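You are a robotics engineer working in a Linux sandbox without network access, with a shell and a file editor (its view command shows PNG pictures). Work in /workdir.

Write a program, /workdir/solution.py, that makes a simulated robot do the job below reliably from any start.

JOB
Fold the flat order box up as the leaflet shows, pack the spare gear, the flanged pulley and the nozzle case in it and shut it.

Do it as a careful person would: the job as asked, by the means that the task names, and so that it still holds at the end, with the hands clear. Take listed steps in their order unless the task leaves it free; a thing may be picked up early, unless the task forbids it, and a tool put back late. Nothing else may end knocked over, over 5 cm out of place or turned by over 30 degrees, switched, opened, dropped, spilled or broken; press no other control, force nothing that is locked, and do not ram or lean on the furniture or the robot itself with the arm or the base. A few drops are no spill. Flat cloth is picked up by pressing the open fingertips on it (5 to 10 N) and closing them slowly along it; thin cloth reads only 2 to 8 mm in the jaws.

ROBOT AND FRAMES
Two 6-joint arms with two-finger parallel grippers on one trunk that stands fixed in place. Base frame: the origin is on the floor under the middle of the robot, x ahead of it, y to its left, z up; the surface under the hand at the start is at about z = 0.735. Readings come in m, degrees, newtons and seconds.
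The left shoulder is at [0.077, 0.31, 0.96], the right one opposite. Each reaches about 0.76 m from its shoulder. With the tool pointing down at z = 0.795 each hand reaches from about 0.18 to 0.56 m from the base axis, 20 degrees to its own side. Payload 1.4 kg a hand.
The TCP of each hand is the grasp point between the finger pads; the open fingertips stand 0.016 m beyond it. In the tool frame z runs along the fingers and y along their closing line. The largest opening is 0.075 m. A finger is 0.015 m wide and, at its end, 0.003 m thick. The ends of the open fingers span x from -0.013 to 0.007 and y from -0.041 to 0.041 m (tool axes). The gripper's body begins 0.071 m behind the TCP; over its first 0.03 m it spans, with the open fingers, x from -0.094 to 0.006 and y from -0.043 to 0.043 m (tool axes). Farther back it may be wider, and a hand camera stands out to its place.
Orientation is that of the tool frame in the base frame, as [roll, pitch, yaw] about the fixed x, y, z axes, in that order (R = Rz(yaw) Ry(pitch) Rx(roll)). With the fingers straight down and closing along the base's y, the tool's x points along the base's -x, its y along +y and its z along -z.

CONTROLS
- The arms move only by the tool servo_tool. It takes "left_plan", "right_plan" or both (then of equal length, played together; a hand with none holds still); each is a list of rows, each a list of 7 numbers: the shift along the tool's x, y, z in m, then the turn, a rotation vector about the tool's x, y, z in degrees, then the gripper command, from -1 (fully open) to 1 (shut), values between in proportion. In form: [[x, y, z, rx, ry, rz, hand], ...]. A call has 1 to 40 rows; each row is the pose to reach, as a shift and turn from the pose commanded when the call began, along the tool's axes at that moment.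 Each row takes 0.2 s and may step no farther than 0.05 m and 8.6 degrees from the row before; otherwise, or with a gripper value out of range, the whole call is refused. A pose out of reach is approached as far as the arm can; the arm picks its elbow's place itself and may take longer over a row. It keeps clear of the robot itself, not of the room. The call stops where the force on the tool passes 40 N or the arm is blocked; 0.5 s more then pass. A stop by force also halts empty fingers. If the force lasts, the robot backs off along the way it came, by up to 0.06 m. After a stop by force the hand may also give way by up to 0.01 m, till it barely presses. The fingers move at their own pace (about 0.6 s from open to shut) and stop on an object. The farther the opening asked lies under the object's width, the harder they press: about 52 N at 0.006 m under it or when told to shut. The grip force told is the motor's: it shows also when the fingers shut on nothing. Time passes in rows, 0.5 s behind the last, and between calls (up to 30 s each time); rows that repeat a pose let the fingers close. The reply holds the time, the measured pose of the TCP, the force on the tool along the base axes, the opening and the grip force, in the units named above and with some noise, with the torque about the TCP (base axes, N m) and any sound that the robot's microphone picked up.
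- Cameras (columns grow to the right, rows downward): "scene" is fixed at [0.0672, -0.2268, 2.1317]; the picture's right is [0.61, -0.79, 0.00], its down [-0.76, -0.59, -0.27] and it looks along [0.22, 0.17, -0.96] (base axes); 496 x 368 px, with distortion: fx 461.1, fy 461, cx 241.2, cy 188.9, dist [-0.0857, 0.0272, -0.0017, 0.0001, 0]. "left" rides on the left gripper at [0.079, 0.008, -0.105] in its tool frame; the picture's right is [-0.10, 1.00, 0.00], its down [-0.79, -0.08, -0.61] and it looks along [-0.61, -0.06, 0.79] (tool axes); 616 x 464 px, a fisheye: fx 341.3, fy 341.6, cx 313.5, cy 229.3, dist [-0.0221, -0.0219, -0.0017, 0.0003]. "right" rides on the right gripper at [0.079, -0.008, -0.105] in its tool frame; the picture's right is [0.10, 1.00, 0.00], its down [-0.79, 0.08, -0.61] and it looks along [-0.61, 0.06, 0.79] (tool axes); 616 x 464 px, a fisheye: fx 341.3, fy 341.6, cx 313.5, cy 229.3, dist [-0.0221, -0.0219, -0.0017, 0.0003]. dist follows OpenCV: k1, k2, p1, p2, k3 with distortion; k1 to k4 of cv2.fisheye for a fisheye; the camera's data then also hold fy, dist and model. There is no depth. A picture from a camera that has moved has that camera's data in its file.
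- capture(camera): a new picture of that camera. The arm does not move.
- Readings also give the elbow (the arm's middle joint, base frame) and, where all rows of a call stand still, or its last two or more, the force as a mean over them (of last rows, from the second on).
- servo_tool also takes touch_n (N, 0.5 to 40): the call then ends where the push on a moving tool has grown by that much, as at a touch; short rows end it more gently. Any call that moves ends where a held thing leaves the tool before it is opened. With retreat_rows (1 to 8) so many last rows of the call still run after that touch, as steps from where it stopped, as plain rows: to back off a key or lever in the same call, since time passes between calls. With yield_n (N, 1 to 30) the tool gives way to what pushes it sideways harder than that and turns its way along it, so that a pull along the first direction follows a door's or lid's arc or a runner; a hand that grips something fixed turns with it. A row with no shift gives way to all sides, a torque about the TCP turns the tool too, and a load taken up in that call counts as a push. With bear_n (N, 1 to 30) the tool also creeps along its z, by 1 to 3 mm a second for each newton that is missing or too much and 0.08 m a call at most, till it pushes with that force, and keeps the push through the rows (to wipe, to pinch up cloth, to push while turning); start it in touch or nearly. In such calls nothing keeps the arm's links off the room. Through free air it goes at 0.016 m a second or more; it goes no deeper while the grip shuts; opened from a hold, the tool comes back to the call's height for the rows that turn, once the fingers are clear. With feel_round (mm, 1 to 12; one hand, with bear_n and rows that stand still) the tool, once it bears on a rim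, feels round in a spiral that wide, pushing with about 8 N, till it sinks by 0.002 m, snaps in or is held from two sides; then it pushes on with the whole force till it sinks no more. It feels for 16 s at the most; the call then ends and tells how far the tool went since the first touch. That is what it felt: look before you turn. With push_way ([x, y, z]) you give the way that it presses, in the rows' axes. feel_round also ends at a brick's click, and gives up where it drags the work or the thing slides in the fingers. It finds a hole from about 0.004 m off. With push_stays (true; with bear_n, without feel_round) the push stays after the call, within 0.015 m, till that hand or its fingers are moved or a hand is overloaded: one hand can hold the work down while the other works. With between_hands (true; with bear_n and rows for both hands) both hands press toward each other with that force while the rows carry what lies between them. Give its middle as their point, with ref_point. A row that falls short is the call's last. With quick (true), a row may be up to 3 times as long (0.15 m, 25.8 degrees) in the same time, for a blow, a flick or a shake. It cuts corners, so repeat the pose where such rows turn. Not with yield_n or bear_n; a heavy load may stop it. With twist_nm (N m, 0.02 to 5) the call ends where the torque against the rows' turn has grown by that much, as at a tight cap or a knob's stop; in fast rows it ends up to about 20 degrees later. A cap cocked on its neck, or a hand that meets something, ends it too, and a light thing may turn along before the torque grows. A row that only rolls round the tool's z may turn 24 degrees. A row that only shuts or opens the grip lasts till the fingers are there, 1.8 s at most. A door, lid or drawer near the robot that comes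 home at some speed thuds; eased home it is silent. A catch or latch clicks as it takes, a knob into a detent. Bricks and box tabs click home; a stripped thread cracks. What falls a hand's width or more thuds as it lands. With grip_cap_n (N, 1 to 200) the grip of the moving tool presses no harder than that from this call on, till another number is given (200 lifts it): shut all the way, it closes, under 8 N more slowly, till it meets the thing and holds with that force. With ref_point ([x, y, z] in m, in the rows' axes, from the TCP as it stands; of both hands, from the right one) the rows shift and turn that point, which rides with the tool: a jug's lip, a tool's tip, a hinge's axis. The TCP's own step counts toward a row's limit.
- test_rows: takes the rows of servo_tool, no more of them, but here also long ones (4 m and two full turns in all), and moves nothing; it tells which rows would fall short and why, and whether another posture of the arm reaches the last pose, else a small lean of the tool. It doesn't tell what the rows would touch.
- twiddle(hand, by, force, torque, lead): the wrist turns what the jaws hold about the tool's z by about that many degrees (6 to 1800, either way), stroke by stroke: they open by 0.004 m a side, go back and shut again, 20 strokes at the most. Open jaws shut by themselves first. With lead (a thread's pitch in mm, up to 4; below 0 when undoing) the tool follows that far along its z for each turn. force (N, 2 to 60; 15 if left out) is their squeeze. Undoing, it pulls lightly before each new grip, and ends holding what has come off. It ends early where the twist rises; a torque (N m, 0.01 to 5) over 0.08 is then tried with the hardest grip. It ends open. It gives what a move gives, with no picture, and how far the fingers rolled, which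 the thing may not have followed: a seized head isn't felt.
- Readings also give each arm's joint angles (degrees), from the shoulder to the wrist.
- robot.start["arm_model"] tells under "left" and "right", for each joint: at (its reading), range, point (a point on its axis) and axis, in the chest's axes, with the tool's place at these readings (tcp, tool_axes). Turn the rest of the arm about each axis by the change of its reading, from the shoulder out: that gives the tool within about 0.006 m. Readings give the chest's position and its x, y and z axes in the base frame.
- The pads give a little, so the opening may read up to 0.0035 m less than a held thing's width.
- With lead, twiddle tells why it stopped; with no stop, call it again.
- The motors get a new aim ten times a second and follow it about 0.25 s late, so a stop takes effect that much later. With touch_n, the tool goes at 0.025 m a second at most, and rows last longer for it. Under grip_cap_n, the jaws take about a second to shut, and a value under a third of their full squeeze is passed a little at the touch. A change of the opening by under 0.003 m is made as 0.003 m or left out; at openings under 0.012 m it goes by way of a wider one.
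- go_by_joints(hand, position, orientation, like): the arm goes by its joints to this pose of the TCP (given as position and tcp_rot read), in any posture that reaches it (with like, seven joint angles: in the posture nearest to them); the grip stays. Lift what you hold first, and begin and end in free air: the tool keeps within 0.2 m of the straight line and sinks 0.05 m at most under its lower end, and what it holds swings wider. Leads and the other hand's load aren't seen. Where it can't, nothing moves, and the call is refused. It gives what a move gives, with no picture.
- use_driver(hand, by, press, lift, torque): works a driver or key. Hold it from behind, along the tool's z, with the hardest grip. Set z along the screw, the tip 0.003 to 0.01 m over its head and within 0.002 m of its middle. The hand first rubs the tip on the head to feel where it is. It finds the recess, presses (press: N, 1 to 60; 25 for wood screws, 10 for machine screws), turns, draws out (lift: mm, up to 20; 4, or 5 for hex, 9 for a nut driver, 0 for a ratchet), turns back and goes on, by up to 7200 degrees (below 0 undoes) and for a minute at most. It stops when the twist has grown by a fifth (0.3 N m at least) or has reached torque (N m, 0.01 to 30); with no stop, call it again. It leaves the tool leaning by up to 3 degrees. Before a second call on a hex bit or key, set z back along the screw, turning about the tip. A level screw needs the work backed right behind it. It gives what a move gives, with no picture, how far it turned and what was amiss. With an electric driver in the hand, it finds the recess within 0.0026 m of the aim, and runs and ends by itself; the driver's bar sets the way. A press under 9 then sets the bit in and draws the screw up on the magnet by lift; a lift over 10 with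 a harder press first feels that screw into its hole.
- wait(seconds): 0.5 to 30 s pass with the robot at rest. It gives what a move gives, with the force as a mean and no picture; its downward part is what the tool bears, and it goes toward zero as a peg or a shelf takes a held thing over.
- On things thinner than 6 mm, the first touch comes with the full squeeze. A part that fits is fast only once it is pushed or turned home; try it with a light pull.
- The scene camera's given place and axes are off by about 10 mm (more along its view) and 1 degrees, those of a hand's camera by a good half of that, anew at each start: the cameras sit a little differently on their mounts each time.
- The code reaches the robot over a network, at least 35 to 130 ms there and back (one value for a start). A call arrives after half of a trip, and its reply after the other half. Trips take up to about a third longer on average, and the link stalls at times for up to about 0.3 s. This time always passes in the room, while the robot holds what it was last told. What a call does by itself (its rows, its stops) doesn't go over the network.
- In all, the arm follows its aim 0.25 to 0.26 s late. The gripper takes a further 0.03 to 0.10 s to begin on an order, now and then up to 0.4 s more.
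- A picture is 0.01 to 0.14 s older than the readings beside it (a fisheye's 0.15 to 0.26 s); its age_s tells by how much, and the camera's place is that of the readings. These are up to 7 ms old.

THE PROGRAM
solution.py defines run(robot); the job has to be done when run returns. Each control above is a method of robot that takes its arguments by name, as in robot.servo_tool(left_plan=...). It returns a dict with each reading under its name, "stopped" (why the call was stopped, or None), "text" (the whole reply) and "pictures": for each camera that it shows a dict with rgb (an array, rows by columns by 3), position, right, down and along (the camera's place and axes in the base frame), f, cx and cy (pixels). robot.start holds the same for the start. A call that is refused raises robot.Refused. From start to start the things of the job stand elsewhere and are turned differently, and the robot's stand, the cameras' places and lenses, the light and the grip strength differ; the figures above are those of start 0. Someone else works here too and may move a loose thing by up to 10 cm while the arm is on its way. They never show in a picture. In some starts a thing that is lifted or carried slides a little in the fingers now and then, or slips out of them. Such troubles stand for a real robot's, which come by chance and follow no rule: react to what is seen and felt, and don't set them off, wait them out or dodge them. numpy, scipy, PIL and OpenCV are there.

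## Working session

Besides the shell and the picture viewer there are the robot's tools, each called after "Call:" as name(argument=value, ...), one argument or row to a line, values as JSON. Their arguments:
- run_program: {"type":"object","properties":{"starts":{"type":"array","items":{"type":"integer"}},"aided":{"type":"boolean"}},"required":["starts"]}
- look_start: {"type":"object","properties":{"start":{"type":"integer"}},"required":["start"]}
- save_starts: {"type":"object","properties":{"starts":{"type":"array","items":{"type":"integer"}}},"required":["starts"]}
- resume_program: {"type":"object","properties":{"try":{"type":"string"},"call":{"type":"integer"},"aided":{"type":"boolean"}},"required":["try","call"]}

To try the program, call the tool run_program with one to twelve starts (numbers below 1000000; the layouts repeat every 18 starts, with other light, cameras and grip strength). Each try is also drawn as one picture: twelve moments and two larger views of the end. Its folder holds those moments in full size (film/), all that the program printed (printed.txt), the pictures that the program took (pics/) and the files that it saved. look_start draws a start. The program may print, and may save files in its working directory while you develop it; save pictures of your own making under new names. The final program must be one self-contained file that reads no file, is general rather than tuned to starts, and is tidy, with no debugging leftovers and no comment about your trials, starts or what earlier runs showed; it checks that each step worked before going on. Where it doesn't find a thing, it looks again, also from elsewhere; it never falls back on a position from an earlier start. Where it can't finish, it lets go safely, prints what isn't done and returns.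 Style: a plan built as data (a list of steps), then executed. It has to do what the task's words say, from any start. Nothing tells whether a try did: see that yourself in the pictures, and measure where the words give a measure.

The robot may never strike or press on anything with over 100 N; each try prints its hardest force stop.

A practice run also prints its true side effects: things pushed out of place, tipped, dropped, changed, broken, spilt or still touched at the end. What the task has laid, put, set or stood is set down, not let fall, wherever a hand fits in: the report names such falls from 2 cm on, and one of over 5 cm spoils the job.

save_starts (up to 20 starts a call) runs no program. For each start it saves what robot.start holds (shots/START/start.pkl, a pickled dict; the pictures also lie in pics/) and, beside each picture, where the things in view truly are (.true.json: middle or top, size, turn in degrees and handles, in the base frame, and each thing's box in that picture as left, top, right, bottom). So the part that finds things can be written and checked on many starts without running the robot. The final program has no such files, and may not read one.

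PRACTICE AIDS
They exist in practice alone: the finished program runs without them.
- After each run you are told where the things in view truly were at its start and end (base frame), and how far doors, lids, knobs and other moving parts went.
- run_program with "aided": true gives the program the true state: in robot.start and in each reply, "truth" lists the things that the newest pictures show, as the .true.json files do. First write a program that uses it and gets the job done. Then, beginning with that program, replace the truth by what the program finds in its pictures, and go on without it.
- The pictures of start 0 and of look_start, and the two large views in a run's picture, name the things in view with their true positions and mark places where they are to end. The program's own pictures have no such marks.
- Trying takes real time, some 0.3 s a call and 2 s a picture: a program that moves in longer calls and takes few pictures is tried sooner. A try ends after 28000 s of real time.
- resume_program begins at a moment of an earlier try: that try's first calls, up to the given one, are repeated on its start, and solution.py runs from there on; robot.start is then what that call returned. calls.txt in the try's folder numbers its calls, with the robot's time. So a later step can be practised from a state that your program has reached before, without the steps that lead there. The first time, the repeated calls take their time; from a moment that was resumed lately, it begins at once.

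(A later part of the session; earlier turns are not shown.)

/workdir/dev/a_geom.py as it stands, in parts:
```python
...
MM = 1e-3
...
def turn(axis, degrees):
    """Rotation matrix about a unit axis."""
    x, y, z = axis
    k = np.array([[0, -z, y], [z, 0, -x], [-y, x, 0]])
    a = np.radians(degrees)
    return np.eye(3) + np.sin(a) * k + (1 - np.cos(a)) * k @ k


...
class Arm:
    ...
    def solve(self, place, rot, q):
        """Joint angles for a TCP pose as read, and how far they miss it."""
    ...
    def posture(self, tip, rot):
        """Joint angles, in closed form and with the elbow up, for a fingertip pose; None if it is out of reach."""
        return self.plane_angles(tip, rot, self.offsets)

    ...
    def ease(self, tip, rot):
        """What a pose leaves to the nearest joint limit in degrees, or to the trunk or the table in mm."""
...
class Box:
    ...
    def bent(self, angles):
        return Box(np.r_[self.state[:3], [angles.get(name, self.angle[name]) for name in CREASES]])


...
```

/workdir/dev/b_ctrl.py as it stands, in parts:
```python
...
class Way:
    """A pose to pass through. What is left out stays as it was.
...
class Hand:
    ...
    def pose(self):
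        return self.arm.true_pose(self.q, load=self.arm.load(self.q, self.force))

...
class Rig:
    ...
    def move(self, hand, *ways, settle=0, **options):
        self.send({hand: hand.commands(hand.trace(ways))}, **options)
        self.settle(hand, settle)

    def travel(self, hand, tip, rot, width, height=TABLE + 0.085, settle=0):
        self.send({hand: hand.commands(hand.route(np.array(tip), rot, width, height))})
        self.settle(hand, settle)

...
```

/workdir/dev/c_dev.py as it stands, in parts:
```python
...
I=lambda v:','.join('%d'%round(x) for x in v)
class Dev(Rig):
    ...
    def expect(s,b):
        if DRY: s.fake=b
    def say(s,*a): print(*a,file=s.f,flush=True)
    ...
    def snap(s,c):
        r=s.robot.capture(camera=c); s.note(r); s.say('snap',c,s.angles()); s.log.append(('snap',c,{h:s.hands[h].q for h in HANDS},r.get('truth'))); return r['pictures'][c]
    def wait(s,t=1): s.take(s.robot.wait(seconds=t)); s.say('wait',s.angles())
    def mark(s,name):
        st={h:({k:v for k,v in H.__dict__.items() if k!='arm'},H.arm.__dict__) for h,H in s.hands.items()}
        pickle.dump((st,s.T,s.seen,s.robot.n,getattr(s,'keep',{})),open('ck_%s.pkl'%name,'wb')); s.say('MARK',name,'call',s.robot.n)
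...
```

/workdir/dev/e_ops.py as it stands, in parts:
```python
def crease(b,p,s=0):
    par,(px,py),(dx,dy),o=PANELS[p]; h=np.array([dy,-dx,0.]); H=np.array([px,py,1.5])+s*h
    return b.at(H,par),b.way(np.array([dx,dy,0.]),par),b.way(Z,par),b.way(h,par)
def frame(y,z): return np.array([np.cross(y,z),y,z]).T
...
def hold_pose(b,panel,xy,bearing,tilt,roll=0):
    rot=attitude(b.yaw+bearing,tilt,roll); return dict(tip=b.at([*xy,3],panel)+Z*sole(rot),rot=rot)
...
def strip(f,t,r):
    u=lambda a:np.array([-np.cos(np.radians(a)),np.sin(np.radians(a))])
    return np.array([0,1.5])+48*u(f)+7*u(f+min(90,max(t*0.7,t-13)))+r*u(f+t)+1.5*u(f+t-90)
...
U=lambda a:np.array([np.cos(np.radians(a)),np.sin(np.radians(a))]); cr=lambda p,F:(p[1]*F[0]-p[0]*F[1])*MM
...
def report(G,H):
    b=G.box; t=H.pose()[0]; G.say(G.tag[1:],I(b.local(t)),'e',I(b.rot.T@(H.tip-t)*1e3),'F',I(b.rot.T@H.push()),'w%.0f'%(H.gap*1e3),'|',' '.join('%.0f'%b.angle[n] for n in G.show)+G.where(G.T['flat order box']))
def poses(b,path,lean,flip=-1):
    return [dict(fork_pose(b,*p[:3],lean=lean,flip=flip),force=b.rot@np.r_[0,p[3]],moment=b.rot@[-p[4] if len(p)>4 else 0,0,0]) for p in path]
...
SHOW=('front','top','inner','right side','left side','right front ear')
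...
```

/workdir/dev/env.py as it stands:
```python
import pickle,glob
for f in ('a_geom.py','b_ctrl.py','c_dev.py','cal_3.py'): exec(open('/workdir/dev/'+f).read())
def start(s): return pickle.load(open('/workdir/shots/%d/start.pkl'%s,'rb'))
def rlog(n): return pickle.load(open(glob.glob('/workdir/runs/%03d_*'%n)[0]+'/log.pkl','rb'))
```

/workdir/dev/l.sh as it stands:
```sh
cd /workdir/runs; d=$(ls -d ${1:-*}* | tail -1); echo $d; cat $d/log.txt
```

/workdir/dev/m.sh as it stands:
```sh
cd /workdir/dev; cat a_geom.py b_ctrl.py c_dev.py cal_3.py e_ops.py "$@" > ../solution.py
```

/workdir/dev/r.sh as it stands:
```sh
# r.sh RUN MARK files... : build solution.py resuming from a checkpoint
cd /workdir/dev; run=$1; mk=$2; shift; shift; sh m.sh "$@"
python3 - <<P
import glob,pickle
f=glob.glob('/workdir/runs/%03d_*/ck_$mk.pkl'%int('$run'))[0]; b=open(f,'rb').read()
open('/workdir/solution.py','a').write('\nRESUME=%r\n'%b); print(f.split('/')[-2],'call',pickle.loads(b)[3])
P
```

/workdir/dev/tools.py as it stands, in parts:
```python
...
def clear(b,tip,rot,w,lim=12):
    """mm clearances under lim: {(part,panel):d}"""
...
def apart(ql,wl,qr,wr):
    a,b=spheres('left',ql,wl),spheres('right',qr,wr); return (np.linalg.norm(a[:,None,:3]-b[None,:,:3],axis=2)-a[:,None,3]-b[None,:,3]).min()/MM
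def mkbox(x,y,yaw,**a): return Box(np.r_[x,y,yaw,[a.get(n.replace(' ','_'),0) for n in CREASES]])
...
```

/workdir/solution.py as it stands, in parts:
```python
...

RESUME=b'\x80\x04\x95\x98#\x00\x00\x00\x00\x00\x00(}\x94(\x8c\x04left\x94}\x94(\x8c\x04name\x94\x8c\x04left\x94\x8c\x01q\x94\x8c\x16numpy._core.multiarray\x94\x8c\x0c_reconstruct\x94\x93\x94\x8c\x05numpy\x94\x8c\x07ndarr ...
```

```bash
cd /workdir; cat dev/e_ops.py dev/p9.py; cat dev/tools.py
```

```text
def crease(b,p,s=0):
    par,(px,py),(dx,dy),o=PANELS[p]; h=np.array([dy,-dx,0.]); H=np.array([px,py,1.5])+s*h
    return b.at(H,par),b.way(np.array([dx,dy,0.]),par),b.way(Z,par),b.way(h,par)
def frame(y,z): return np.array([np.cross(y,z),y,z]).T
def pinch_pose(b,p,s,a,r,lean,flip):
    H,d,n,h=crease(b,p,s); R=turn(h,a); d,n=R@d,R@n
    return dict(tip=H+d*r*MM,rot=frame(n*flip,turn(n,lean)@-d))
def pin_pose(b,p,s,lean,flip,back,phi,w,F=0,at=0.0,push=0):
    H,d,n,h=crease(b,p,s); A=H-d*back*MM+n*0.0015; T=turn(h,phi); e,u=T@d,T@n
    return dict(tip=A+e*w/2,rot=frame(e*flip,turn(e,lean)@-u),force=-F*Z-d*push,moment=np.cross(e*w*(at-0.5),-F*Z))
def pin_rock(G,R,p,r,spots=(-45,0,45),N=22,cap=10,top=33,side=4,spin=4,lead=0.005):
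    b=G.box; a0=np.radians(b.angle[p]+(b.angle['inner'] if p=='top' else 0)); back=69-r*np.cos(a0); off=2.5*(p=='top')
    m,(s,lean,flip)=choose(R,product(spots,(-15,-8,0,8,15),(1,-1)),lambda *o:[pin_pose(b,p,*o,back,a,0.07) for a in(0,top)],lambda s,l,f:abs(l)*0.4,25); G.say('#pin',p,m,s,lean,flip)
    P=lambda *a,**k:pin_pose(b,p,s,lean,flip,back-off,*a,**k); d=crease(b,p,s)[1]
    G.tag='_'; k=P(-2.3,0.075); e0=np.arctan2(r*np.sin(a0),back+r*np.cos(a0))
    G.travel(R,k['tip']+Z*(0.012+r*MM*np.sin(a0)),k['rot'],0.075,settle=2)
    G.move(R,Way(k['tip']+Z*0.005,pace=0.006),Way(**k,pace=0.003),Way(**P(-2.3,0.075,5,0.5)),Way(**P(-2.3,0.075,N,0.4)))
    G.tag='shut'; G.move(R,Way(width=0.05),Way(**P(-2.3,0.068,N,0.4),rows=3),grip_cap_n=cap); w0=R.gap; G.say('grip',G.reply['right_grasp_force'])
    def width(phi):
        e=e0+np.radians(phi); return (back*np.cos(e)+np.sqrt(r**2-(back*np.sin(e))**2))*np.cos(e0)*MM
    G.tag='rock'; G.move(R,*[Way(**P(a,width(a),N,push=side),width=w0+width(a)-width(0)-lead,spin=9) for a in np.linspace(0,top,int(top/spin)+1)]); G.say('grip',G.reply['right_grasp_force'])
    G.tag='rel'; G.move(R,Way(width=0.075,force=[0,0,0]),Way(R.tip+Z*0.045+d*0.005,P(10,0.07)['rot']),grip_cap_n=200)
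    G.expect(b.bent({p:22 if a0<0.1 else 32}))
def choose(hand,options,poses,cost=lambda *o:0,enough=99):
    sc=[(min(enough,*(hand.arm.ease(k['tip'],k['rot']) for k in poses(*o)))-cost(*o),o) for o in options]
    return max(sc,key=lambda v:v[0])
from itertools import product
def moved(b,x,y,yaw,t=1): return Box(np.r_[b.state[:3]+t*np.array([x-b.state[0],y-b.state[1],wrap(yaw-b.yaw)]),b.state[3:]])
def enter(G,R,p,s,r,lean,flip,el=None):
    """slide the lower finger under a raised flap along the table and pinch it"""
    b=G.box; a=b.angle[p]; H,d,n,h=crease(b,p,s); el=el or max(a+12,32)
    k=pinch_pose(b,p,s,el,0,lean,flip); rot=k['rot']; up=rot[:,1]*flip; w=0.026
    edge=H+turn(h,a)@d*r*MM-n*0.0015; hgt=edge[2]-TABLE
    depth=min(0.024,(hgt-0.004)/-rot[2,2]); low=edge+rot[:,2]*depth; t=low+up*w/2
    G.tag='_'; G.move(R,Way(t+d*0.03+Z*0.05,rot,w),Way(t+d*0.03+Z*0.001,pace=0.01),settle=2)
    G.tag='in'; G.move(R,Way(t,pace=0.006),settle=1)
    rr=r-depth*-(rot[:,2]@(turn(h,el)@d))/MM
    G.tag='pinch'; G.move(R,Way(width=0,**pinch_pose(b,p,s,el,rr,lean,flip),rows=3),Way(rows=3))
    return el,rr

def entry(b,p,s,lean,flip,el,r,edge=48):
    k=pinch_pose(b,p,s,el,r,lean,flip); m=np.radians(el-b.angle[p]); w=(20+abs(np.tan(m))*(edge-r))*MM
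    t=k['tip']-k['rot'][:,1]*flip*np.sign(m)*((edge*abs(np.sin(m))+7.5)*MM-w/2)
    drop=TABLE+0.003-(t-k['rot'][:,1]*flip*(w/2+0.0025))[2]-0.006*k['rot'][2,0]*-np.sign(k['rot'][2,0])
    t=t+k['rot'][:,2]*max(0,drop)/k['rot'][2,2]
    return dict(tip=t,rot=k['rot'],width=w),dict(tip=t-k['rot'][:,2]*(edge-r+12)*MM,rot=k['rot'],width=w),r+max(0,drop)/-k['rot'][2,2]/MM
def grasp(G,R,p,s,lean,flip,el,r=25,edge=48):
    b=G.box; k,pre,r=entry(b,p,s,lean,flip,el,r,edge)
    G.tag='_'; G.travel(R,settle=2,**pre); G.tag='in'; G.move(R,Way(**k,pace=0.008))
    G.tag='pinch'; G.move(R,Way(width=0.008,rows=2),Way(width=0,**pinch_pose(b,p,s,el,r,lean,flip),rows=2),Way(rows=2)); return r
def overfold(G,R,p,mid,end,top=158,r=25,spots=(-50,0,50)):
    b=G.box; e=moved(b,*mid); f2=moved(b,*end); a=b.angle[p]
    m,(s,l,f,el)=choose(R,product(spots,(-30,-15,0,15,30),(1,-1),(a+10,a+22)),lambda s,l,f,el:list(entry(b,p,s,l,f,el,r)[:2])+[pinch_pose(e,p,s,a,r,l,f) for a in(90,125,top)]+[pinch_pose(f2,p,s,90,r,l,f)],lambda s,l,f,el:abs(l)*0.1+(el-a)*0.2,20)
    G.say('#over',m,s,l,f,el); r=grasp(G,R,p,s,l,f,el,r); P=lambda b,a,F:dict(pinch_pose(b,p,s,a,r,l,f),force=[0,0,-F])
    G.tag='carry'; G.move(R,*[Way(**P(moved(b,*mid,t),el+(90-el)*t,1),spin=4) for t in np.linspace(0,1,8)])
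    for aa in((105,120,130,140),(150,top)):
        G.tag='over%d'%aa[-1]; G.move(R,*[Way(**P(e,a,2)) for a in aa])
    G.say('rot',to_vector(R.rot@R.pose()[1].T))
    G.tag='back'; G.move(R,*[Way(**P(e,a,1)) for a in(140,120,100,85)],*[Way(**P(moved(e,*end,t),85,1),spin=4) for t in np.linspace(0,1,8)],Way(force=[0,0,0]),Way(width=0.03,rows=3)); G.move(R,Way(R.tip+Z*0.06)); G.wait(2); G.expect(f2.bent({p:83}))
def ear_pose(b,p,a,side,lean,flip,r=45,N=0,cop=60):
    par=PANELS[p][0]; b=b.bent({par:side}); H,d,n,h=crease(b,p,0); up=np.sign(h[2])
    k=pinch_pose(b,p,6*up,a,r,0,flip); y=k['rot'][:,1]; k['rot']=frame(y,turn(y*flip,lean)@(-h*up))
    px,py=PANELS[p][1]; c=b.at([np.sign(px)*91.5,py-np.sign(py)*cop,0])
    return dict(k,force=-N*Z,moment=np.cross(c-k['tip'],-N*Z))
def fold_ear(G,R,p,side,l,f,top=155):
    b=G.box; a0=b.angle[p]; s0=b.angle[PANELS[p][0]]; P=lambda a,s=side:ear_pose(b,p,a,s,l,f)
    k=P(a0,s0); G.tag='_'
    G.travel(R,k['tip']+Z*0.035,P(a0)['rot'],0.03,height=TABLE+0.075,settle=1); G.move(R,Way(k['tip'],pace=0.01),Way(width=0,rows=3),Way(**P(a0),rows=2))
    G.tag='ear'; G.move(R,*[Way(**P(a),spin=8) for a in np.linspace(a0,top,12)])
    G.tag='_'; G.move(R,*[Way(**P(a),spin=8) for a in np.linspace(top,top*0.56-6,6)],Way(width=0.02,rows=3),Way(P(top*0.56-6)['tip']+Z*0.045))
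    G.wait(0.5); G.expect(b.bent({p:80}))
def carry(G,R,p,end,spots=(-40,0,40)):
    b=G.box; e=moved(b,*end); a=b.angle[p]
    m,(s,l,f,el)=choose(R,product(spots,(-30,-15,0,15,30),(1,-1),(a,a+12)),lambda s,l,f,el:[pinch_pose(c,p,s,el,28,l,f) for c in(b,e)],lambda s,l,f,el:abs(l)*0.1+(el-a)*0.2+abs(s)*0.02,20)
    G.say('#carry',m,s,l,f,el); r=grasp(G,R,p,s,l,f,el,28); G.tag='carry'
    G.move(R,*[Way(**pinch_pose(moved(b,*end,t),p,s,el,r,l,f),force=[0,0,-1],spin=4) for t in np.linspace(0,1,6)],Way(force=[0,0,0]),Way(width=0.025,rows=3))
    G.tag='_'; G.move(R,Way(R.tip+Z*0.05)); G.expect(e)
def sole(rot,w=0): return -min((rot@np.array([x,y,0]))[2] for x in(-0.007,0.005) for y in(-w/2-0.0025,w/2+0.0025))
def hold_pose(b,panel,xy,bearing,tilt,roll=0):
    rot=attitude(b.yaw+bearing,tilt,roll); return dict(tip=b.at([*xy,3],panel)+Z*sole(rot),rot=rot)
def hold(G,H,panel,xy,bearing,tilt,roll=0,N=9,width=0):
    k=hold_pose(G.box,panel,xy,bearing,tilt,roll); G.tag='_'
    G.travel(H,k['tip']+Z*0.012,k['rot'],width,settle=1); G.tag='hold'; G.move(H,Way(k['tip'],pace=0.004),Way(force=[0,0,-N]))
def unhold(G,H,up=0.05):
    G.tag='_'; G.move(H,Way(force=[0,0,0]),Way(H.tip+Z*up))
def fork_pose(b,yz,tau,g,x=0,lean=0,flip=1):
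    """inner finger's tip at yz (inward of the front crease, height), tool tilted inward by tau"""
    T=turn(X,tau); e=b.rot@T@Y; z=b.rot@T@-Z
    return dict(tip=b.at([x,yz[0]-76.5,yz[1]])-e*g*MM/2,rot=frame(e*flip,turn(e,lean)@z),width=g*MM)
def strip(f,t,r):
    u=lambda a:np.array([-np.cos(np.radians(a)),np.sin(np.radians(a))])
    return np.array([0,1.5])+48*u(f)+7*u(f+min(90,max(t*0.7,t-13)))+r*u(f+t)+1.5*u(f+t-90)
def fork_at(f,t,r,ro=28):
    i=strip(f,t,r); d=i-np.array([-1.5,ro]); return i,np.degrees(np.arctan2(d[1],d[0])),np.linalg.norm(d)
U=lambda a:np.array([np.cos(np.radians(a)),np.sin(np.radians(a))]); cr=lambda p,F:(p[1]*F[0]-p[0]*F[1])*MM
Mf,Mt=0.19,0.125
def bend_path(t0):
    def edge(t,d,F,tau=20): return strip(0,t,46.2)+d*U(tau-90)-[3.3,0],tau,0,(F,0)
    P=[(edge(t0,4.5,0)[0]-[8,0],20,0,(0,0)),edge(t0,4.5,1.5),edge(22,4.5,4.5),edge(35,5,6),edge(50,6,6),edge(62,8,5.5,14)]
    return P+[((y,z),5,0,F) for y,z,F in((-58,36,(5,-1.5)),(-46,34,(5,-1)),(-34,32,(4.5,-1)),(-24,30,(4,-1.5)),(-45,32,(1.5,0)),(-65,32,(0,0)),(-80,32,(0,0)))]
def lift_path(t0):
    P=[]
    for f,a in((0,t0),(15,t0+12),(30,82),(45,89),(60,93),(78,95),(55,92),(38,90)):
        t=a-f; k=1 if len(P)<6 else (f-38)/40; i=strip(f,t,26)-1.5*U(270-a); m=Mt*(t-t0)/67; F=U(90-f)*(Mf*k*(f>0)-m)/0.048
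        P.append((i,90-a,0,F,m-cr(i-48*U(180-f),F)))
    return P
def fork_path():
    return [((y,z),0,g,F) for y,z,g,F in((-58,66,50,(0,0)),(-20,67,50,(1,0)),(5,66,52,(1.5,-1)),(16,60,52,(1,-3)),(21,51,52,(0.5,-5)),(22,42,48,(0,-6)),(21,34,40,(0,-6)),(18,27,30,(0,-5)),(14,21,21,(0,-3)),(10,17,14,(0,-1)))]
def report(G,H):
    b=G.box; t=H.pose()[0]; G.say(G.tag[1:],I(b.local(t)),'e',I(b.rot.T@(H.tip-t)*1e3),'F',I(b.rot.T@H.push()),'w%.0f'%(H.gap*1e3),'|',' '.join('%.0f'%b.angle[n] for n in G.show)+G.where(G.T['flat order box']))
def poses(b,path,lean,flip=-1):
    return [dict(fork_pose(b,*p[:3],lean=lean,flip=flip),force=b.rot@np.r_[0,p[3]],moment=b.rot@[-p[4] if len(p)>4 else 0,0,0]) for p in path]
def follow(G,L,P,name,each=1):
    for i in range(0,len(P),each): G.tag='_%s%d'%(name,i); G.move(L,*[Way(**k,pace=0.006) for k in P[i:i+each]]); report(G,L)
SHOW=('front','top','inner','right side','left side','right front ear')
def bend(G,L):
    b=G.box; P=poses(b,bend_path(b.angle['top']+b.angle['inner']),12); G.tag='_'; G.show=SHOW
    G.travel(L,P[0]['tip']+Z*0.012,P[0]['rot'],0,settle=2); G.move(L,Way(**P[0],pace=0.004),settle=1); follow(G,L,P[1:],'bend',2)
    G.move(L,Way(L.tip+Z*0.04-b.way(Y)*0.02)); G.expect(b.bent({'top':60,'inner':3}))
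def lift(G,L):
    b=G.box; P=poses(b,lift_path(b.angle['top']+b.angle['inner']),20); G.tag='_'; G.show=SHOW; k=P[0]
    G.move(L,Way(k['tip']-k['rot'][:,2]*0.035,k['rot'],0.026),settle=1); G.move(L,Way(k['tip'],pace=0.008),Way(width=0,rows=4)); follow(G,L,P[1:],'lift',2)
    G.move(L,Way(width=0.04,force=[0,0,0],rows=3),Way(L.tip+Z*0.04)); report(G,L); G.expect(b.bent({'front':38}))
def fork(G,L):
    b=G.box; P=poses(b,fork_path(),20); G.tag='_'; G.show=SHOW; k=P[0]
    G.move(L,Way(k['tip']+Z*0.05,k['rot'],k['width']),Way(**k),settle=1); follow(G,L,P[1:],'fork')
    G.tag='squeeze'; G.move(L,Way(width=0,force=[0,0,0],rows=4)); G.move(L,Way(width=0.03,rows=3)); G.move(L,Way(L.tip+Z*0.06)); G.wait(1)
def prog(G,L,R):
    G.wait(0.5); fork(G,L); unhold(G,R); G.mark('h'); G.snap('left')
# offline design helpers
exec(open('/workdir/dev/env.py').read())
from scipy.spatial import ConvexHull
S3=start(3); ARMS={h:Arm(S3,h) for h in HANDS}
for h in HANDS: ARMS[h].errors=np.array(CAL[h])*0+ERROR_MEAN
def parts(w):
    out={}
    for s in (1,-1):
        out['f%+d'%s]=np.array([(x,s*(w*500+y),-t) for t,x0,x1,th in ((0,-7,5,2.5),(28,-28,7,7),(63,-54,9,20),(79,-60,10,23)) for x in (x0,x1) for y in (0,th)])*MM
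    out['body']=np.array([(x,y,-t) for x in (-94,10) for y in (-45,45) for t in (80,120)])*MM
    out['cam']=np.array([(x,y,-t) for x,t in ((10,125),(10,145),(66,108),(96,130),(84,150)) for y in (-24,24)])*MM
    out['wrist']=np.array([(-44+34*np.cos(a),34*np.sin(a),-t) for a in np.arange(8)*np.pi/4 for t in (120,215)])*MM
    return out
_H={}
def hulls(w):
    k=round(w,3)
    if k not in _H: _H[k]={n:(p,ConvexHull(p)) for n,p in parts(k).items()}
    return _H[k]
def panel_pts(name,step=5):
    o=np.array(PANELS[name][3],float); P=[]
    for a,b in zip(o,np.roll(o,-1,0)): P+=list(a+(b-a)*np.linspace(0,1,int(np.linalg.norm(b-a)/2.5)+2)[:,None])
    P+=[(x,y) for x in np.arange(o[:,0].min(),o[:,0].max(),step) for y in np.arange(o[:,1].min(),o[:,1].max(),step) if cv2.pointPolygonTest(o.astype(np.float32),(x,y),False)>0]
    P=np.array(P); return np.r_[np.c_[P,np.zeros(len(P))],np.c_[P,np.full(len(P),3.)]]
PP={n:panel_pts(n) for n in PANELS}
def clear(b,tip,rot,w,lim=12):
    """mm clearances under lim: {(part,panel):d}"""
    out={}
    for n,(p,h) in hulls(w).items():
        W=p@rot.T+tip; m=W[:,0]>0.27
        if m.any() and (W[m,2].min()-TABLE)/MM<lim: out[n,'table']=(W[m,2].min()-TABLE)/MM
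    if b is not None:
      for name in PANELS:
        L=(b.at(PP[name],name)-tip)@rot
        for n,(p,h) in hulls(w).items():
            m=((L>p.min(0)-lim*MM)&(L<p.max(0)+lim*MM)).all(1)
            if m.any():
                d=(L[m]@h.equations[:,:3].T+h.equations[:,3]).max(1).min()/MM
                if d<lim: out[n,name]=d
    return out
def low(tip,rot,w):
    P=parts(w); W=np.concatenate([P['body'],P['cam'],P['wrist'],P['f+1'][8:],P['f-1'][8:]])@rot.T+tip; m=W[:,0]>0.27
    return (W[m,2].min()-TABLE)/MM if m.any() else 99
def ik(h,tip,rot,q=None):
    A=ARMS[h]; W=tip+rot@[-0.044,0,-0.182]-A.points[0]; az=heading(W); Rz=turn(Z,-az); z=Rz@rot[:,2]
    pitch=np.degrees(np.arctan2(z[0],-z[2])); sg=1 if h=='right' else -1; q5=90+np.degrees(np.arcsin(z[1]))*SG5*sg
    r=np.hypot(*W[:2]); p4=np.array([r-0.074*np.sin(np.radians(pitch))-0.02,W[2]-0.041+0.074*np.cos(np.radians(pitch))]); d=np.linalg.norm(p4)
    if d>L1+L2-0.003 or d<0.08: return None
    a1=np.degrees(np.arctan2(p4[1],p4[0])+np.arccos((L1**2+d*d-L2**2)/(2*L1*d))); el=180-np.degrees(np.arccos((L1**2+L2**2-d*d)/(2*L1*L2)))
    q=np.array([sg*az+O[0],-a1+O[1],el+O[2],(a1-el)-pitch+O[3],q5,0.]); R=A.chain(q)[1].T@rot; q[5]=np.degrees(np.arctan2(R[1,0],R[0,0]))*np.sign(A.axes[5]@A.rot[:,2]); return q
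_A=ARMS['right']; _p=_A.points; L1=np.linalg.norm(_p[2]-_p[1]); L2=np.linalg.norm(_p[3]-_p[2]); O=np.zeros(4); SG5=1
_t=_A.tcp+_A.rot@TIP; O=(_A.home-ik('right',_t,_A.rot))[:4]
_q=_A.home+[0,0,0,0,20,0]; _c=_A.chain(_q); SG5=1 if abs(ik('right',_c[0]+_c[1]@TIP,_c[1])[4]-_q[4])<2 else -1
def margin(h,tip,rot):
    q=ik(h,tip,rot)
    if q is None: return -99
    A=ARMS[h]; m=min((q-A.low).min(),(A.high-q).min(),q[2]-30)
    W=tip+rot@[-0.044,0,-0.182]
    return min(m,(W[0]-0.2)/MM/3) if W[2]<0.95 else m
def spheres(h,q,w):
    tcp,rot,p,ax=ARMS[h].chain(q); tip=tcp+rot@TIP; W=tip+rot@[-0.044,0,-0.182]; S=[]
    for a,b,r,n in ((p[1],p[2],.04,6),(p[2],p[3],.04,7),(p[3],W,.038,3),(W,W+(p[4]-W)*1.4,.036,3),(W,tip+rot@[-.044,0,-.11],.036,3)):
        S+=[np.r_[a+(b-a)*t,r] for t in np.linspace(0,1,n)]
    T=[(x,y,-100,24) for x in(-74,-42,-10) for y in(-26,0,26)]+[(78,0,-128,26),(40,0,-130,20)]+[(x,s*(w*500+y),z,r) for s in(1,-1) for x,y,z,r in((-1,1,-5,7),(-8,3,-25,14),(-12,8,-55,18),(-36,8,-62,18))]
    return np.array(S+[np.r_[tip+rot@(np.array(t[:3])*MM),t[3]*MM] for t in T])
def apart(ql,wl,qr,wr):
    a,b=spheres('left',ql,wl),spheres('right',qr,wr); return (np.linalg.norm(a[:,None,:3]-b[None,:,:3],axis=2)-a[:,None,3]-b[None,:,3]).min()/MM
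def mkbox(x,y,yaw,**a): return Box(np.r_[x,y,yaw,[a.get(n.replace(' ','_'),0) for n in CREASES]])
def draw(b,tools,view=(200,30),size=420,span=0.42,centre=None):
    az,el=view; al=np.array([np.cos(np.radians(az))*np.cos(np.radians(el)),np.sin(np.radians(az))*np.cos(np.radians(el)),-np.sin(np.radians(el))]); rt=unit(np.cross(al,Z)); dn=np.cross(al,rt)
    c=b.origin+Z*0.05 if centre is None else centre; zb=np.full((size,size),9.); im=np.full((size,size,3),255,np.uint8); yy,xx=np.mgrid[:size,:size]
    def poly(P,col):
        uv=np.c_[(P-c)@rt,(P-c)@dn]*size/span+size/2; d=(P-c)@al; m=np.zeros((size,size),np.uint8); cv2.fillPoly(m,[np.round(uv).astype(np.int32)],1)
        k=np.linalg.lstsq(np.c_[uv,np.ones(len(uv))],d,rcond=None)[0]; z=np.clip(k[0]*xx+k[1]*yy+k[2],d.min(),d.max()); m=(m>0)&(z<zb); zb[m]=z[m]
        n=unit(np.cross(P[1]-P[0],P[2]-P[0])+1e-12); im[m]=np.array(col)*(0.55+0.45*abs(n@unit(np.array([.3,.5,.8]))))
    poly(np.array([[.285,-.7,TABLE-.001],[.9,-.7,TABLE-.001],[.9,.5,TABLE-.001],[.285,.5,TABLE-.001]]),(235,240,245))
    for i,(n,p) in enumerate(PANELS.items()): poly(b.at(np.c_[p[3],np.full(len(p[3]),1.5)],n),(70+25*(i%3),150+15*(i%2),205))
    for (tip,rot,w),col in zip(tools,((200,120,120),(120,200,120),(150,150,150))):
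        for n,(p,h) in hulls(w).items():
            for s in h.simplices: poly(p[s]@rot.T+tip,col)
    return im

def flap(b,p,s):
    par,(px,py),(dx,dy),o=PANELS[p]; h=np.array([dy,-dx,0.]); H=np.array([px,py,1.5])+s*h
    return b.at(H,par),b.way(np.array([dx,dy,0.]),par),b.way(Z,par),b.way(h,par)
def pinch(b,p,s,a,r,lean,flip):
    H,d,n,h=flap(b,p,s); R=turn(h,a); d,n=R@d,R@n; z=turn(n,lean)@-d; y=n*flip
    return H+d*r*MM,np.array([np.cross(y,z),y,z]).T
def rock(b,p,s,phi,lean,flip):
    H,d,n,h=flap(b,p,s); R=turn(h,phi); e,u=R@d,R@n; z=turn(e,lean)@-u; y=e*flip
    return H-d*.022+e*.035,np.array([np.cross(y,z),y,z]).T
exec(open('/workdir/dev/e_ops.py').read())
def why(h,k):
    A=ARMS[h]; tip,rot=(k['tip'],k['rot']) if isinstance(k,dict) else k; q=A.posture(tip,rot)
    if q is None: return 'far'
    c=np.vstack([tip+BULK[:,:3]@rot.T,A.chain(q)[2][3]]); a,_,u=c.T-np.r_[BULK[:,3],0.04]
    return 'q %s trunk %d table %d'%(I(q),np.maximum(a-TRUNK_FRONT,u-TRUNK_TOP).min()/MM,(u.min()-TABLE)/MM)
```

```bash
cd /workdir; cat runs/043_start3/log.txt | cut -c1-170; cat >> dev/e_ops.py <<'E'
def roll_path(f0,t0,r=35):
    P=[]
    for f,t in ((f0-3,t0-8),(f0+11,t0+13),(62,77),(68,93),(72,110),(76,127),(80,143),(85,158),(88,170)):
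        a=f+t; i=strip(f,t,r)-[1.25*(1+np.sin(np.radians(a))),0]; top=np.array([0,1.5])+51*U(180-f-3)
        mt=0.13*np.clip((t-t0)/65,0,1); mf=0.19*max(0,f-f0)/55
        A=np.array([[cr(p,e) for e in np.eye(2)] for p in (i-top,i)]); F=np.linalg.solve(A,[mt,mf]); g=min(60,i[0]+48*np.cos(np.radians(f))+1.5+max(0,120-t)*0.5)
        if t>120: F=np.array([mf/0.048*0.5,-mt/(r*MM)*max(0,np.cos(np.radians(a-180)))])
        P.append((i,0,g,F))
    return P
def roll(G,L,r=35,gain=0.6,lean=20):
    b=G.box; path=roll_path(b.angle['front'],b.angle['top']+b.angle['inner'],r); P=poses(b,path,lean); G.tag='_'; G.show=SHOW+('left front ear',); k=P[0]
    G.move(L,Way(k['tip']+Z*0.04,k['rot'],k['width']),Way(**k),settle=1); bias=np.zeros(3)
    for i,k in enumerate(P[1:]):
        G.tag='_roll%d'%i; G.move(L,Way(**dict(k,tip=k['tip']+bias),pace=0.006)); e=k['tip']-L.pose()[0]; G.say('   want',I(path[i+1][0]),'g%d'%path[i+1][2],'err',I(b.rot.T@e*1e3)); report(G,L)
        bias=np.clip(bias+gain*e,-0.01,0.01)
    G.tag='squeeze'; G.move(L,Way(width=0,force=[0,0,0],rows=4)); G.move(L,Way(width=0.03,rows=3)); G.move(L,Way(L.tip+Z*0.06)); G.wait(1)
E
cat > dev/p9.py <<'E'
def prog(G,L,R):
    G.wait(0.5); roll(G,L); G.mark('h'); G.snap('left')
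E
cat > dev/s1.py <<'E'
exec(open('/workdir/dev/tools.py').read())
for p in roll_path(40,48): print(I(p[0]),'%d'%p[2],p[3].round(1))
E
python3 dev/s1.py; sh dev/r.sh 42 g2 p9.py
```

```text
wait rs=76 rfe=80 rbe=80 fw=40 wt=47 iw=1 ls=74 lfe=78 lbe=77 @396,-153,736 192 t0
fork0 0,-120,71 e 0,-1,-4 F 0,1,0 w50 | 52 63 2 76 74 80
fork1 -1,-96,69 e 1,-2,-3 F 0,1,-1 w53 | 72 71 3 75 73 88
fork2 -1,-84,66 e 1,-2,-6 F 0,1,-3 w53 | 82 70 4 77 75 102
fork3 -1,-73,60 e 1,-9,-9 F 0,0,-6 w53 | 93 72 4 82 81 118
fork4 -2,-71,59 e 2,-8,-17 F -1,1,-10 w50 | 93 73 6 83 82 118
fork5 -2,-66,57 e 2,-9,-23 F -2,1,-12 w40 | 92 77 7 85 85 117
fork6 -2,-62,52 e 2,-12,-25 F -2,1,-12 w30 | 92 85 8 90 90 116
fork7 -2,-63,52 e 2,-10,-31 F -2,2,-13 w23 | 91 86 7 91 91 116
fork8 -3,-67,53 e 3,-7,-36 F -3,3,-14 w15 | 91 87 4 90 91 92
squeeze l -4,-69,53 e 4,-5,-36 F -2.3,3.1,-12.7 w0 rs=89 rfe=92 rbe=80 fw=91 wt=88 iw=2 ls=89 lfe=92 lbe=77
squeeze l -5,-59,54 e 5,-15,-37 F -2.0,2.0,-11.3 w30 rs=89 rfe=89 rbe=80 fw=86 wt=89 iw=2 ls=89 lfe=90 lbe=77
squeeze l -1,-76,73 e 1,3,4 F 0.7,-0.3,3.1 w30 rs=79 rfe=85 rbe=80 fw=71 wt=74 iw=4 ls=79 lfe=85 lbe=77
wait rs=79 rfe=85 rbe=80 fw=71 wt=73 iw=4 ls=78 lfe=85 lbe=77
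MARK h call 135
snap left rs=79 rfe=85 rbe=80 fw=71 wt=72 iw=4 ls=78 lfe=85 lbe=77
-53,70 26 [ 0. -0.]
-20,79 41 [ 0.6 -0.4]
5,74 50 [ 0.9 -1.3]
19,63 51 [ 0.9 -2.2]
26,50 46 [ 0.6 -3.2]
27,37 40 [ 1.3 -3.4]
25,27 34 [ 1.4 -2.7]
20,19 25 [ 1.6 -1.7]
14,16 17 [ 1.7 -0.8]
042_start3 call 118
```

Call:
resume_program(
  try="042_start3",
  call=118,
  aided=true,
)

```text
start 3: the program ran to its end; ended at 334 s after 16 calls; force stops 0; side effects: order box is still touched; order box inner is still touched; picture: runs/044_start3/film.png
truly, at the start (base frame, m): flat order box middle [0.489, -0.182, 0.736], turned 177.0 degrees; spare gear middle [0.403, 0.12, 0.754], turned -78.0 degrees; flat order box inside top [0.489, -0.184, 0.738], turned 177.0 degrees; flanged pulley middle [0.484, 0.138, 0.754], turned -78.0 degrees; nozzle case middle [0.565, 0.156, 0.754], turned -74.0 degrees; flat order box right side middle [0.373, -0.176, 0.736], turned to 0.0 degrees (shut 90.0, open 0.0); flat order box right front ear middle [0.379, -0.074, 0.736], turned to -0.0 degrees (shut 90.0, open 0.0); flat order box right back ear middle [0.368, -0.276, 0.736], turned to 0.0 degrees (shut 90.0, open 0.0); flat order box front wall middle [0.494, -0.082, 0.736], turned to -0.0 degrees (shut 90.0, open 0.0); flat order box wall top middle [0.496, -0.054, 0.736], turned to -0.0 degrees (shut 90.0, open 0.0); flat order box inner wall middle [0.497, -0.028, 0.736], turned to 0.0 degrees (shut 90.0, open 0.0); flat order box back wall middle [0.483, -0.283, 0.736], turned to -0.0 degrees (shut 90.0, open 0.0); flat order box right lid wing middle [0.373, -0.376, 0.736], turned to 0.0 degrees (shut 90.0, open 0.0); flat order box lid middle [0.478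, -0.378, 0.736], turned to 0.0 degrees (shut 90.0, open 0.0); flat order box left side middle [0.604, -0.189, 0.736], turned to 0.0 degrees (shut 90.0, open 0.0); flat order box left front ear middle [0.61, -0.087, 0.736], turned to -0.0 degrees (shut 90.0, open 0.0)
truly, at the end (base frame, m): flat order box middle [0.396, -0.153, 0.736], turned -168.0 degrees; spare gear middle [0.403, 0.12, 0.754], turned -78.0 degrees; flat order box inside top [0.396, -0.154, 0.738], turned -168.0 degrees; flanged pulley middle [0.484, 0.138, 0.754], turned -78.0 degrees; nozzle case middle [0.565, 0.156, 0.754], turned -74.0 degrees; flat order box inner wall middle [0.381, -0.083, 0.791], turned to 5.9 degrees (shut 90.0, open 0.0); flat order box wall top middle [0.376, -0.059, 0.781], turned to 89.3 degrees (shut 90.0, open 0.0); flat order box front wall middle [0.377, -0.067, 0.758], turned to 62.0 degrees (shut 90.0, open 0.0); flat order box back wall middle [0.418, -0.251, 0.736], turned to 0.1 degrees (shut 90.0, open 0.0); flat order box right back ear middle [0.347, -0.244, 0.763], turned to 79.5 degrees (shut 90.0, open 0.0); flat order box left back ear middle [0.48, -0.216, 0.763], turned to 76.7 degrees (shut 90.0, open 0.0); flat order box right front ear middle [0.316, -0.092, 0.764], turned to 84.6 degrees (shut 90.0, open 0.0); flat order box left front ear middle [0.444, -0.064, 0.764], turned to 84.6 degrees (shut 90.0, open 0.0); flat order box right side middle [0.304, -0.173, 0.76], turned to 83.5 degrees (shut 90.0, open 0.0); flat order box left side middle [0.488, -0.132, 0.76], turned to 83.5 degrees (shut 90.0, open 0.0); flat order box lid middle [0.438, -0.344, 0.737], turned to -0.1 degrees (shut 90.0, open 0.0)
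truly, parts that move: flat order box right side turns from 90 (shut) to 0 (open) degrees: 0 at the start, 0 to 88.7 on the way, 83.5 at the end; flat order box right front ear turns from 90 (shut) to 0 (open) degrees: -0 at the start, -0 to 118.5 on the way, 84.6 at the end; flat order box right back ear turns from 90 (shut) to 0 (open) degrees: 0 at the start, 0 to 79.5 on the way, 79.5 at the end; flat order box front wall turns from 90 (shut) to 0 (open) degrees: -0 at the start, -0 to 92.8 on the way, 62 at the end; flat order box wall top turns from 90 (shut) to 0 (open) degrees: -0 at the start, -0 to 91.8 on the way, 89.3 at the end; flat order box inner wall turns from 90 (shut) to 0 (open) degrees: 0 at the start, 0 to 8.8 on the way, 5.9 at the end; flat order box back wall turns from 90 (shut) to 0 (open) degrees: -0 at the start, -0 to 0.1 on the way, 0.1 at the end; flat order box right lid wing turns from 90 (shut) to 0 (open) degrees: 0 at the start, 0 to 0 on the way, 0 at the end
```

```bash
cd /workdir; sh dev/l.sh | cut -c1-170
```

```text
044_start3
wait rs=76 rfe=80 rbe=80 fw=40 wt=47 iw=1 ls=74 lfe=78 lbe=77 @396,-153,736 192 t0
   want -20,79 g41 err -1,3,1
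roll0 1,-120,77 e -1,3,1 F 0,0,1 w41 | 53 52 2 76 74 80 78
   want 5,74 g50 err 0,1,0
roll1 0,-98,74 e -1,3,1 F 0,1,-1 w51 | 67 69 3 75 73 82 82
   want 19,63 g51 err 0,-2,-6
roll2 0,-81,69 e -1,0,-5 F 0,1,-3 w51 | 81 70 4 77 75 100 102
   want 26,50 g46 err 1,-8,-10
roll3 -1,-66,59 e 0,-7,-12 F -1,1,-5 w48 | 93 73 5 83 82 118 121
   want 27,37 g40 err 0,-8,-19
roll4 0,-62,56 e 0,-12,-27 F -2,3,-13 w39 | 92 74 8 84 84 118 121
   want 25,27 g34 err 2,-9,-28
roll5 -2,-60,55 e 1,-17,-38 F -3,4,-17 w34 | 92 76 9 85 85 118 122
   want 20,19 g25 err 1,-10,-35
roll6 -1,-59,54 e 3,-21,-45 F -3,5,-17 w26 | 92 79 5 86 86 118 120
   want 14,16 g17 err 1,-11,-38
roll7 -1,-60,54 e 5,-22,-48 F -3,5,-16 w18 | 92 81 3 86 86 118 119
squeeze l -4,-58,54 e 7,-24,-48 F -2.4,2.0,-12.8 w0 rs=87 rfe=116 rbe=80 fw=92 wt=82 iw=3 ls=87 lfe=117 lbe=77
squeeze l -4,-50,55 e 7,-32,-49 F -2.4,1.3,-12.6 w30 rs=89 rfe=107 rbe=80 fw=84 wt=92 iw=4 ls=89 lfe=107 lbe=77
squeeze l 0,-76,67 e 4,-6,-2 F 0.6,-1.0,1.2 w30 rs=84 rfe=85 rbe=80 fw=62 wt=90 iw=6 ls=84 lfe=85 lbe=77
wait rs=84 rfe=85 rbe=80 fw=62 wt=89 iw=6 ls=84 lfe=85 lbe=77
MARK h call 133
snap left rs=84 rfe=85 rbe=80 fw=62 wt=89 iw=6 ls=84 lfe=85 lbe=77
```

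```bash
cd /workdir; python3 - <<'E'
import re
s=open('dev/e_ops.py').read()
s=s.replace("((f0-3,t0-8),(f0+11,t0+13),(62,77),(68,93),(72,110),(76,127),(80,143),(85,158),(88,170))","((f0-3,t0-8),(f0+7,t0+15),(50,80),(52,96),(55,112),(61,127),(69,141),(77,153),(84,163),(88,171))").replace("mt=0.13*np.clip((t-t0)/65,0,1)","mt=0.15*np.clip((t-t0)/40,0,1)").replace("def roll(G,L,r=35","def roll(G,L,r=34")
open('dev/e_ops.py','w').write(s)
E
python3 dev/s1.py; sh dev/r.sh 42 g2 p9.py
```

```text
-53,70 26 [ 0. -0.]
-24,77 38 [ 1.  -2.2]
-9,72 43 [ 1.  -4.1]
2,64 45 [ 0.5 -4.4]
10,54 43 [ 0.2 -4. ]
17,43 41 [ 0.8 -4.2]
20,33 38 [ 1.  -3.7]
19,24 31 [ 1.3 -2.8]
17,18 23 [ 1.6 -1.7]
13,16 16 [ 1.7 -0.8]
042_start3 call 118
```

Call:
resume_program(
  try="042_start3",
  call=118,
  aided=true,
)

```text
start 3: the program ran to its end; ended at 336 s after 17 calls; force stops 0; side effects: order box is still touched; order box inner is still touched; picture: runs/045_start3/film.png
truly, at the start (base frame, m): flat order box middle [0.489, -0.182, 0.736], turned 177.0 degrees; spare gear middle [0.403, 0.12, 0.754], turned -78.0 degrees; flat order box inside top [0.489, -0.184, 0.738], turned 177.0 degrees; flanged pulley middle [0.484, 0.138, 0.754], turned -78.0 degrees; nozzle case middle [0.565, 0.156, 0.754], turned -74.0 degrees; flat order box right side middle [0.373, -0.176, 0.736], turned to 0.0 degrees (shut 90.0, open 0.0); flat order box right front ear middle [0.379, -0.074, 0.736], turned to -0.0 degrees (shut 90.0, open 0.0); flat order box right back ear middle [0.368, -0.276, 0.736], turned to 0.0 degrees (shut 90.0, open 0.0); flat order box front wall middle [0.494, -0.082, 0.736], turned to -0.0 degrees (shut 90.0, open 0.0); flat order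 box wall top middle [0.496, -0.054, 0.736], turned to -0.0 degrees (shut 90.0, open 0.0); flat order box inner wall middle [0.497, -0.028, 0.736], turned to 0.0 degrees (shut 90.0, open 0.0); flat order box back wall middle [0.483, -0.283, 0.736], turned to -0.0 degrees (shut 90.0, open 0.0); flat order box right lid wing middle [0.373, -0.376, 0.736], turned to 0.0 degrees (shut 90.0, open 0.0); flat order box lid middle [0.478, -0.378, 0.736], turned to 0.0 degrees (shut 90.0, open 0.0); flat order box left side middle [0.604, -0.189, 0.736], turned to 0.0 degrees (shut 90.0, open 0.0); flat order box left front ear middle [0.61, -0.087, 0.736], turned to -0.0 degrees (shut 90.0, open 0.0)
truly, at the end (base frame, m): flat order box middle [0.396, -0.153, 0.736], turned -168.0 degrees; spare gear middle [0.403, 0.12, 0.754], turned -78.0 degrees; flanged pulley middle [0.484, 0.138, 0.754], turned -78.0 degrees; nozzle case middle [0.565, 0.156, 0.754], turned -74.0 degrees; flat order box wall top middle [0.379, -0.072, 0.786], turned to 59.3 degrees (shut 90.0, open 0.0); flat order box inner wall middle [0.383, -0.092, 0.804], turned to 0.8 degrees (shut 90.0, open 0.0); flat order box front wall middle [0.379, -0.074, 0.76], turned to 79.6 degrees (shut 90.0, open 0.0); flat order box back wall middle [0.418, -0.251, 0.736], turned to 0.2 degrees (shut 90.0, open 0.0); flat order box right back ear middle [0.345, -0.244, 0.765], turned to 79.5 degrees (shut 90.0, open 0.0); flat order box left back ear middle [0.482, -0.216, 0.765], turned to 76.7 degrees (shut 90.0, open 0.0); flat order box right front ear middle [0.315, -0.094, 0.765], turned to 87.1 degrees (shut 90.0, open 0.0); flat order box left front ear middle [0.446, -0.066, 0.766], turned to 87.1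 degrees (shut 90.0, open 0.0); flat order box right side middle [0.303, -0.174, 0.76], turned to 79.5 degrees (shut 90.0, open 0.0); flat order box left side middle [0.49, -0.132, 0.76], turned to 79.2 degrees (shut 90.0, open 0.0); flat order box lid middle [0.438, -0.345, 0.737], turned to -0.2 degrees (shut 90.0, open 0.0); flat order box right lid wing middle [0.336, -0.37, 0.737], turned to 0.4 degrees (shut 90.0, open 0.0)
truly, parts that move: flat order box right side turns from 90 (shut) to 0 (open) degrees: 0 at the start, 0 to 90.4 on the way, 79.5 at the end; flat order box right front ear turns from 90 (shut) to 0 (open) degrees: -0 at the start, -0 to 131.4 on the way, 87.1 at the end; flat order box right back ear turns from 90 (shut) to 0 (open) degrees: 0 at the start, 0 to 79.5 on the way, 79.5 at the end; flat order box front wall turns from 90 (shut) to 0 (open) degrees: -0 at the start, -0 to 91.9 on the way, 79.6 at the end; flat order box wall top turns from 90 (shut) to 0 (open) degrees: -0 at the start, -0 to 87.6 on the way, 59.3 at the end; flat order box inner wall turns from 90 (shut) to 0 (open) degrees: 0 at the start, -0.9 to 5 on the way, 0.8 at the end; flat order box back wall turns from 90 (shut) to 0 (open) degrees: -0 at the start, -0 to 0.2 on the way, 0.2 at the end; flat order box right lid wing turns from 90 (shut) to 0 (open) degrees: 0 at the start, 0 to 0.4 on the way, 0.4 at the end
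```

```bash
cd /workdir; sh dev/l.sh | cut -c1-170
```

```text
045_start3
wait rs=76 rfe=80 rbe=80 fw=40 wt=47 iw=1 ls=74 lfe=78 lbe=77 @396,-153,736 192 t0
   want -24,76 g38 err -1,2,4
roll0 1,-122,72 e -1,2,4 F 0,1,0 w39 | 48 57 2 76 74 80 78
   want -9,72 g43 err -1,3,4
roll1 1,-111,67 e -2,5,7 F 0,1,-1 w42 | 50 78 4 76 74 80 78
   want 2,64 g44 err -1,5,-2
roll2 1,-102,65 e -3,8,4 F 0,1,-3 w45 | 57 85 4 76 74 82 85
   want 9,54 g42 err -1,-3,-9
roll3 1,-85,63 e -3,3,-5 F -1,1,-5 w42 | 72 85 5 78 76 103 106
   want 16,44 g40 err 1,-13,-11
roll4 -1,-68,54 e -1,-8,-12 F -1,1,-7 w42 | 92 83 5 88 88 130 135
   want 19,33 g37 err 1,-10,-20
roll5 -1,-66,53 e -1,-13,-27 F -3,3,-16 w38 | 92 84 5 89 89 131 135
   want 19,25 g31 err 2,-10,-27
roll6 -2,-64,51 e 0,-19,-37 F -3,4,-16 w31 | 92 85 5 90 90 131 136
   want 17,19 g23 err 0,-9,-31
roll7 0,-63,51 e 1,-19,-41 F -3,4,-16 w26 | 92 86 5 90 91 131 136
   want 13,17 g16 err 0,-6,-35
roll8 0,-66,52 e 2,-17,-45 F -4,5,-17 w18 | 91 87 3 90 90 111 131
squeeze l -3,-71,53 e 5,-11,-46 F -3.0,3.7,-16.4 w0 rs=89 rfe=104 rbe=80 fw=91 wt=86 ls=88 lfe=115 lbe=77
squeeze l -3,-81,52 e 5,-1,-45 F -3.1,4.5,-17.3 w30 rs=89 rfe=104 rbe=80 fw=91 wt=88 ls=89 lfe=113 lbe=77
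squeeze l 0,-91,64 e 2,9,2 F 0.8,0.9,1.1 w30 rs=80 rfe=87 rbe=80 fw=80 wt=60 ls=79 lfe=87 lbe=77
wait rs=80 rfe=87 rbe=80 fw=80 wt=59 ls=79 lfe=87 lbe=77
MARK h call 134
snap left rs=80 rfe=87 rbe=80 fw=80 wt=59 ls=79 lfe=87 lbe=77
```

```bash
cd /workdir; cat >> dev/e_ops.py <<'E'
def push_pose(b,p,s,a,r,tau,lean,flip,M=0,extra=0):
    H,d,n,h=crease(b,p,s); T=turn(h,a); e=turn(h,tau)@d; u=turn(h,tau)@n
    return dict(tip=H+(T@d*r-T@n*(2.5+1.5*abs(np.sin(np.radians(a)))))*MM,rot=frame(e*flip,turn(e,lean)@-u),force=T@n*(M/(r*MM)+extra))
def flatten(G,R,p,s,tau,lean,flip,r=37):
    b=G.box; a0=b.angle[p]; P=lambda a,r=r,**k:push_pose(b,p,s,a,r,tau,lean,flip,0.15*np.clip((a-a0)/35,0,1),**k); G.show=('right side','left side')
    k=P(a0-22); G.tag='_'; G.travel(R,k['tip'],k['rot'],0,settle=1)
    for aa in((a0,95,110),(125,140,155),(168,177)):
        G.tag='_flat%d'%aa[-1]; G.move(R,*[Way(**P(a),pace=0.008) for a in aa]); report(G,R)
    G.move(R,Way(**P(178,extra=4),rows=2)); report(G,R); a0=90
    G.move(R,*[Way(**P(a,40),pace=0.012) for a in(160,140,120,100,80)],Way(P(75,40)['tip']+Z*0.04)); report(G,R); G.expect(b.bent({p:90}))
E
cat > dev/s1.py <<'E'
exec(open('/workdir/dev/tools.py').read())
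b=mkbox(400,-153,195,right_side=77,left_side=77); A=ARMS
best={}
for p in('right side','left side'):
    sc=[]
    for s,tau,lean,flip in product((-20,0,20),(-20,-10,0,10,20),(-20,-10,0,10,20),(1,-1)):
        K=[push_pose(b,p,s,a,37,tau,lean,flip) for a in(50,90,135,177)]; e=min(A['right'].ease(k['tip'],k['rot']) for k in K)
        sc.append((min(e,25)-0.2*(abs(tau)+abs(lean))-0.05*abs(s),s,tau,lean,flip,e))
    sc.sort(reverse=True); print(p,[tuple(round(v) for v in o) for o in sc[:5]]); best[p]=sc[0][1:5]
Q=[(p,a,A['right'].posture(**{n:v for n,v in push_pose(b,p,best[p][0],a,37,*best[p][1:]).items() if n!='force'})) for p in best for a in(50,135,177)]
sc=[]
for x,y,be,ti,ro in product((-15,0,15),(-70,-90,-110),(70,90,110,125),(35,45,55),(-90,-45,0,45,90)):
    k=hold_pose(b,'floor',(x,y),be,ti,ro); e=A['left'].ease(k['tip'],k['rot'])
    if e<8: continue
    q=A['left'].posture(k['tip'],k['rot']); ap=min(apart(q,0,qq,0) for _,_,qq in Q)
    if ap<20: continue
    cl=min([12]+[v for a in(77,110,140,177) for kk,v in clear(b.bent({'right side':a,'left side':a}),k['tip'],k['rot'],0).items() if 'ear' in kk[1] or 'side' in kk[1]])
    sc.append((min(e,15)+min(ap,40)+cl*2+y*0.3-ti*0.2,x,y,be,ti,ro,e,ap,cl))
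sc.sort(reverse=True)
for o in sc[:8]: print(I(o))
E
python3 dev/s1.py
```

```text
right side [(25, 0, 0, 0, 1, 40), (25, 0, 0, 0, -1, 26), (24, 20, 0, 0, 1, 42), (24, -20, 0, 0, 1, 39), (24, -20, 0, 0, -1, 30)]
left side [(25, 0, 0, 0, 1, 27), (25, 0, 0, 0, -1, 27), (24, 20, 0, 0, 1, 29), (24, 20, 0, 0, -1, 28), (24, -20, 0, 0, -1, 26)]
41,15,-90,90,55,-90,49,41,12
41,0,-90,90,55,-90,52,44,12
41,-15,-90,110,55,-90,37,42,12
39,0,-90,110,55,-90,35,38,12
38,15,-90,110,55,-90,33,37,12
37,15,-110,110,45,-90,39,41,12
37,15,-110,90,45,-90,55,43,12
37,0,-110,110,45,-90,40,43,12
```

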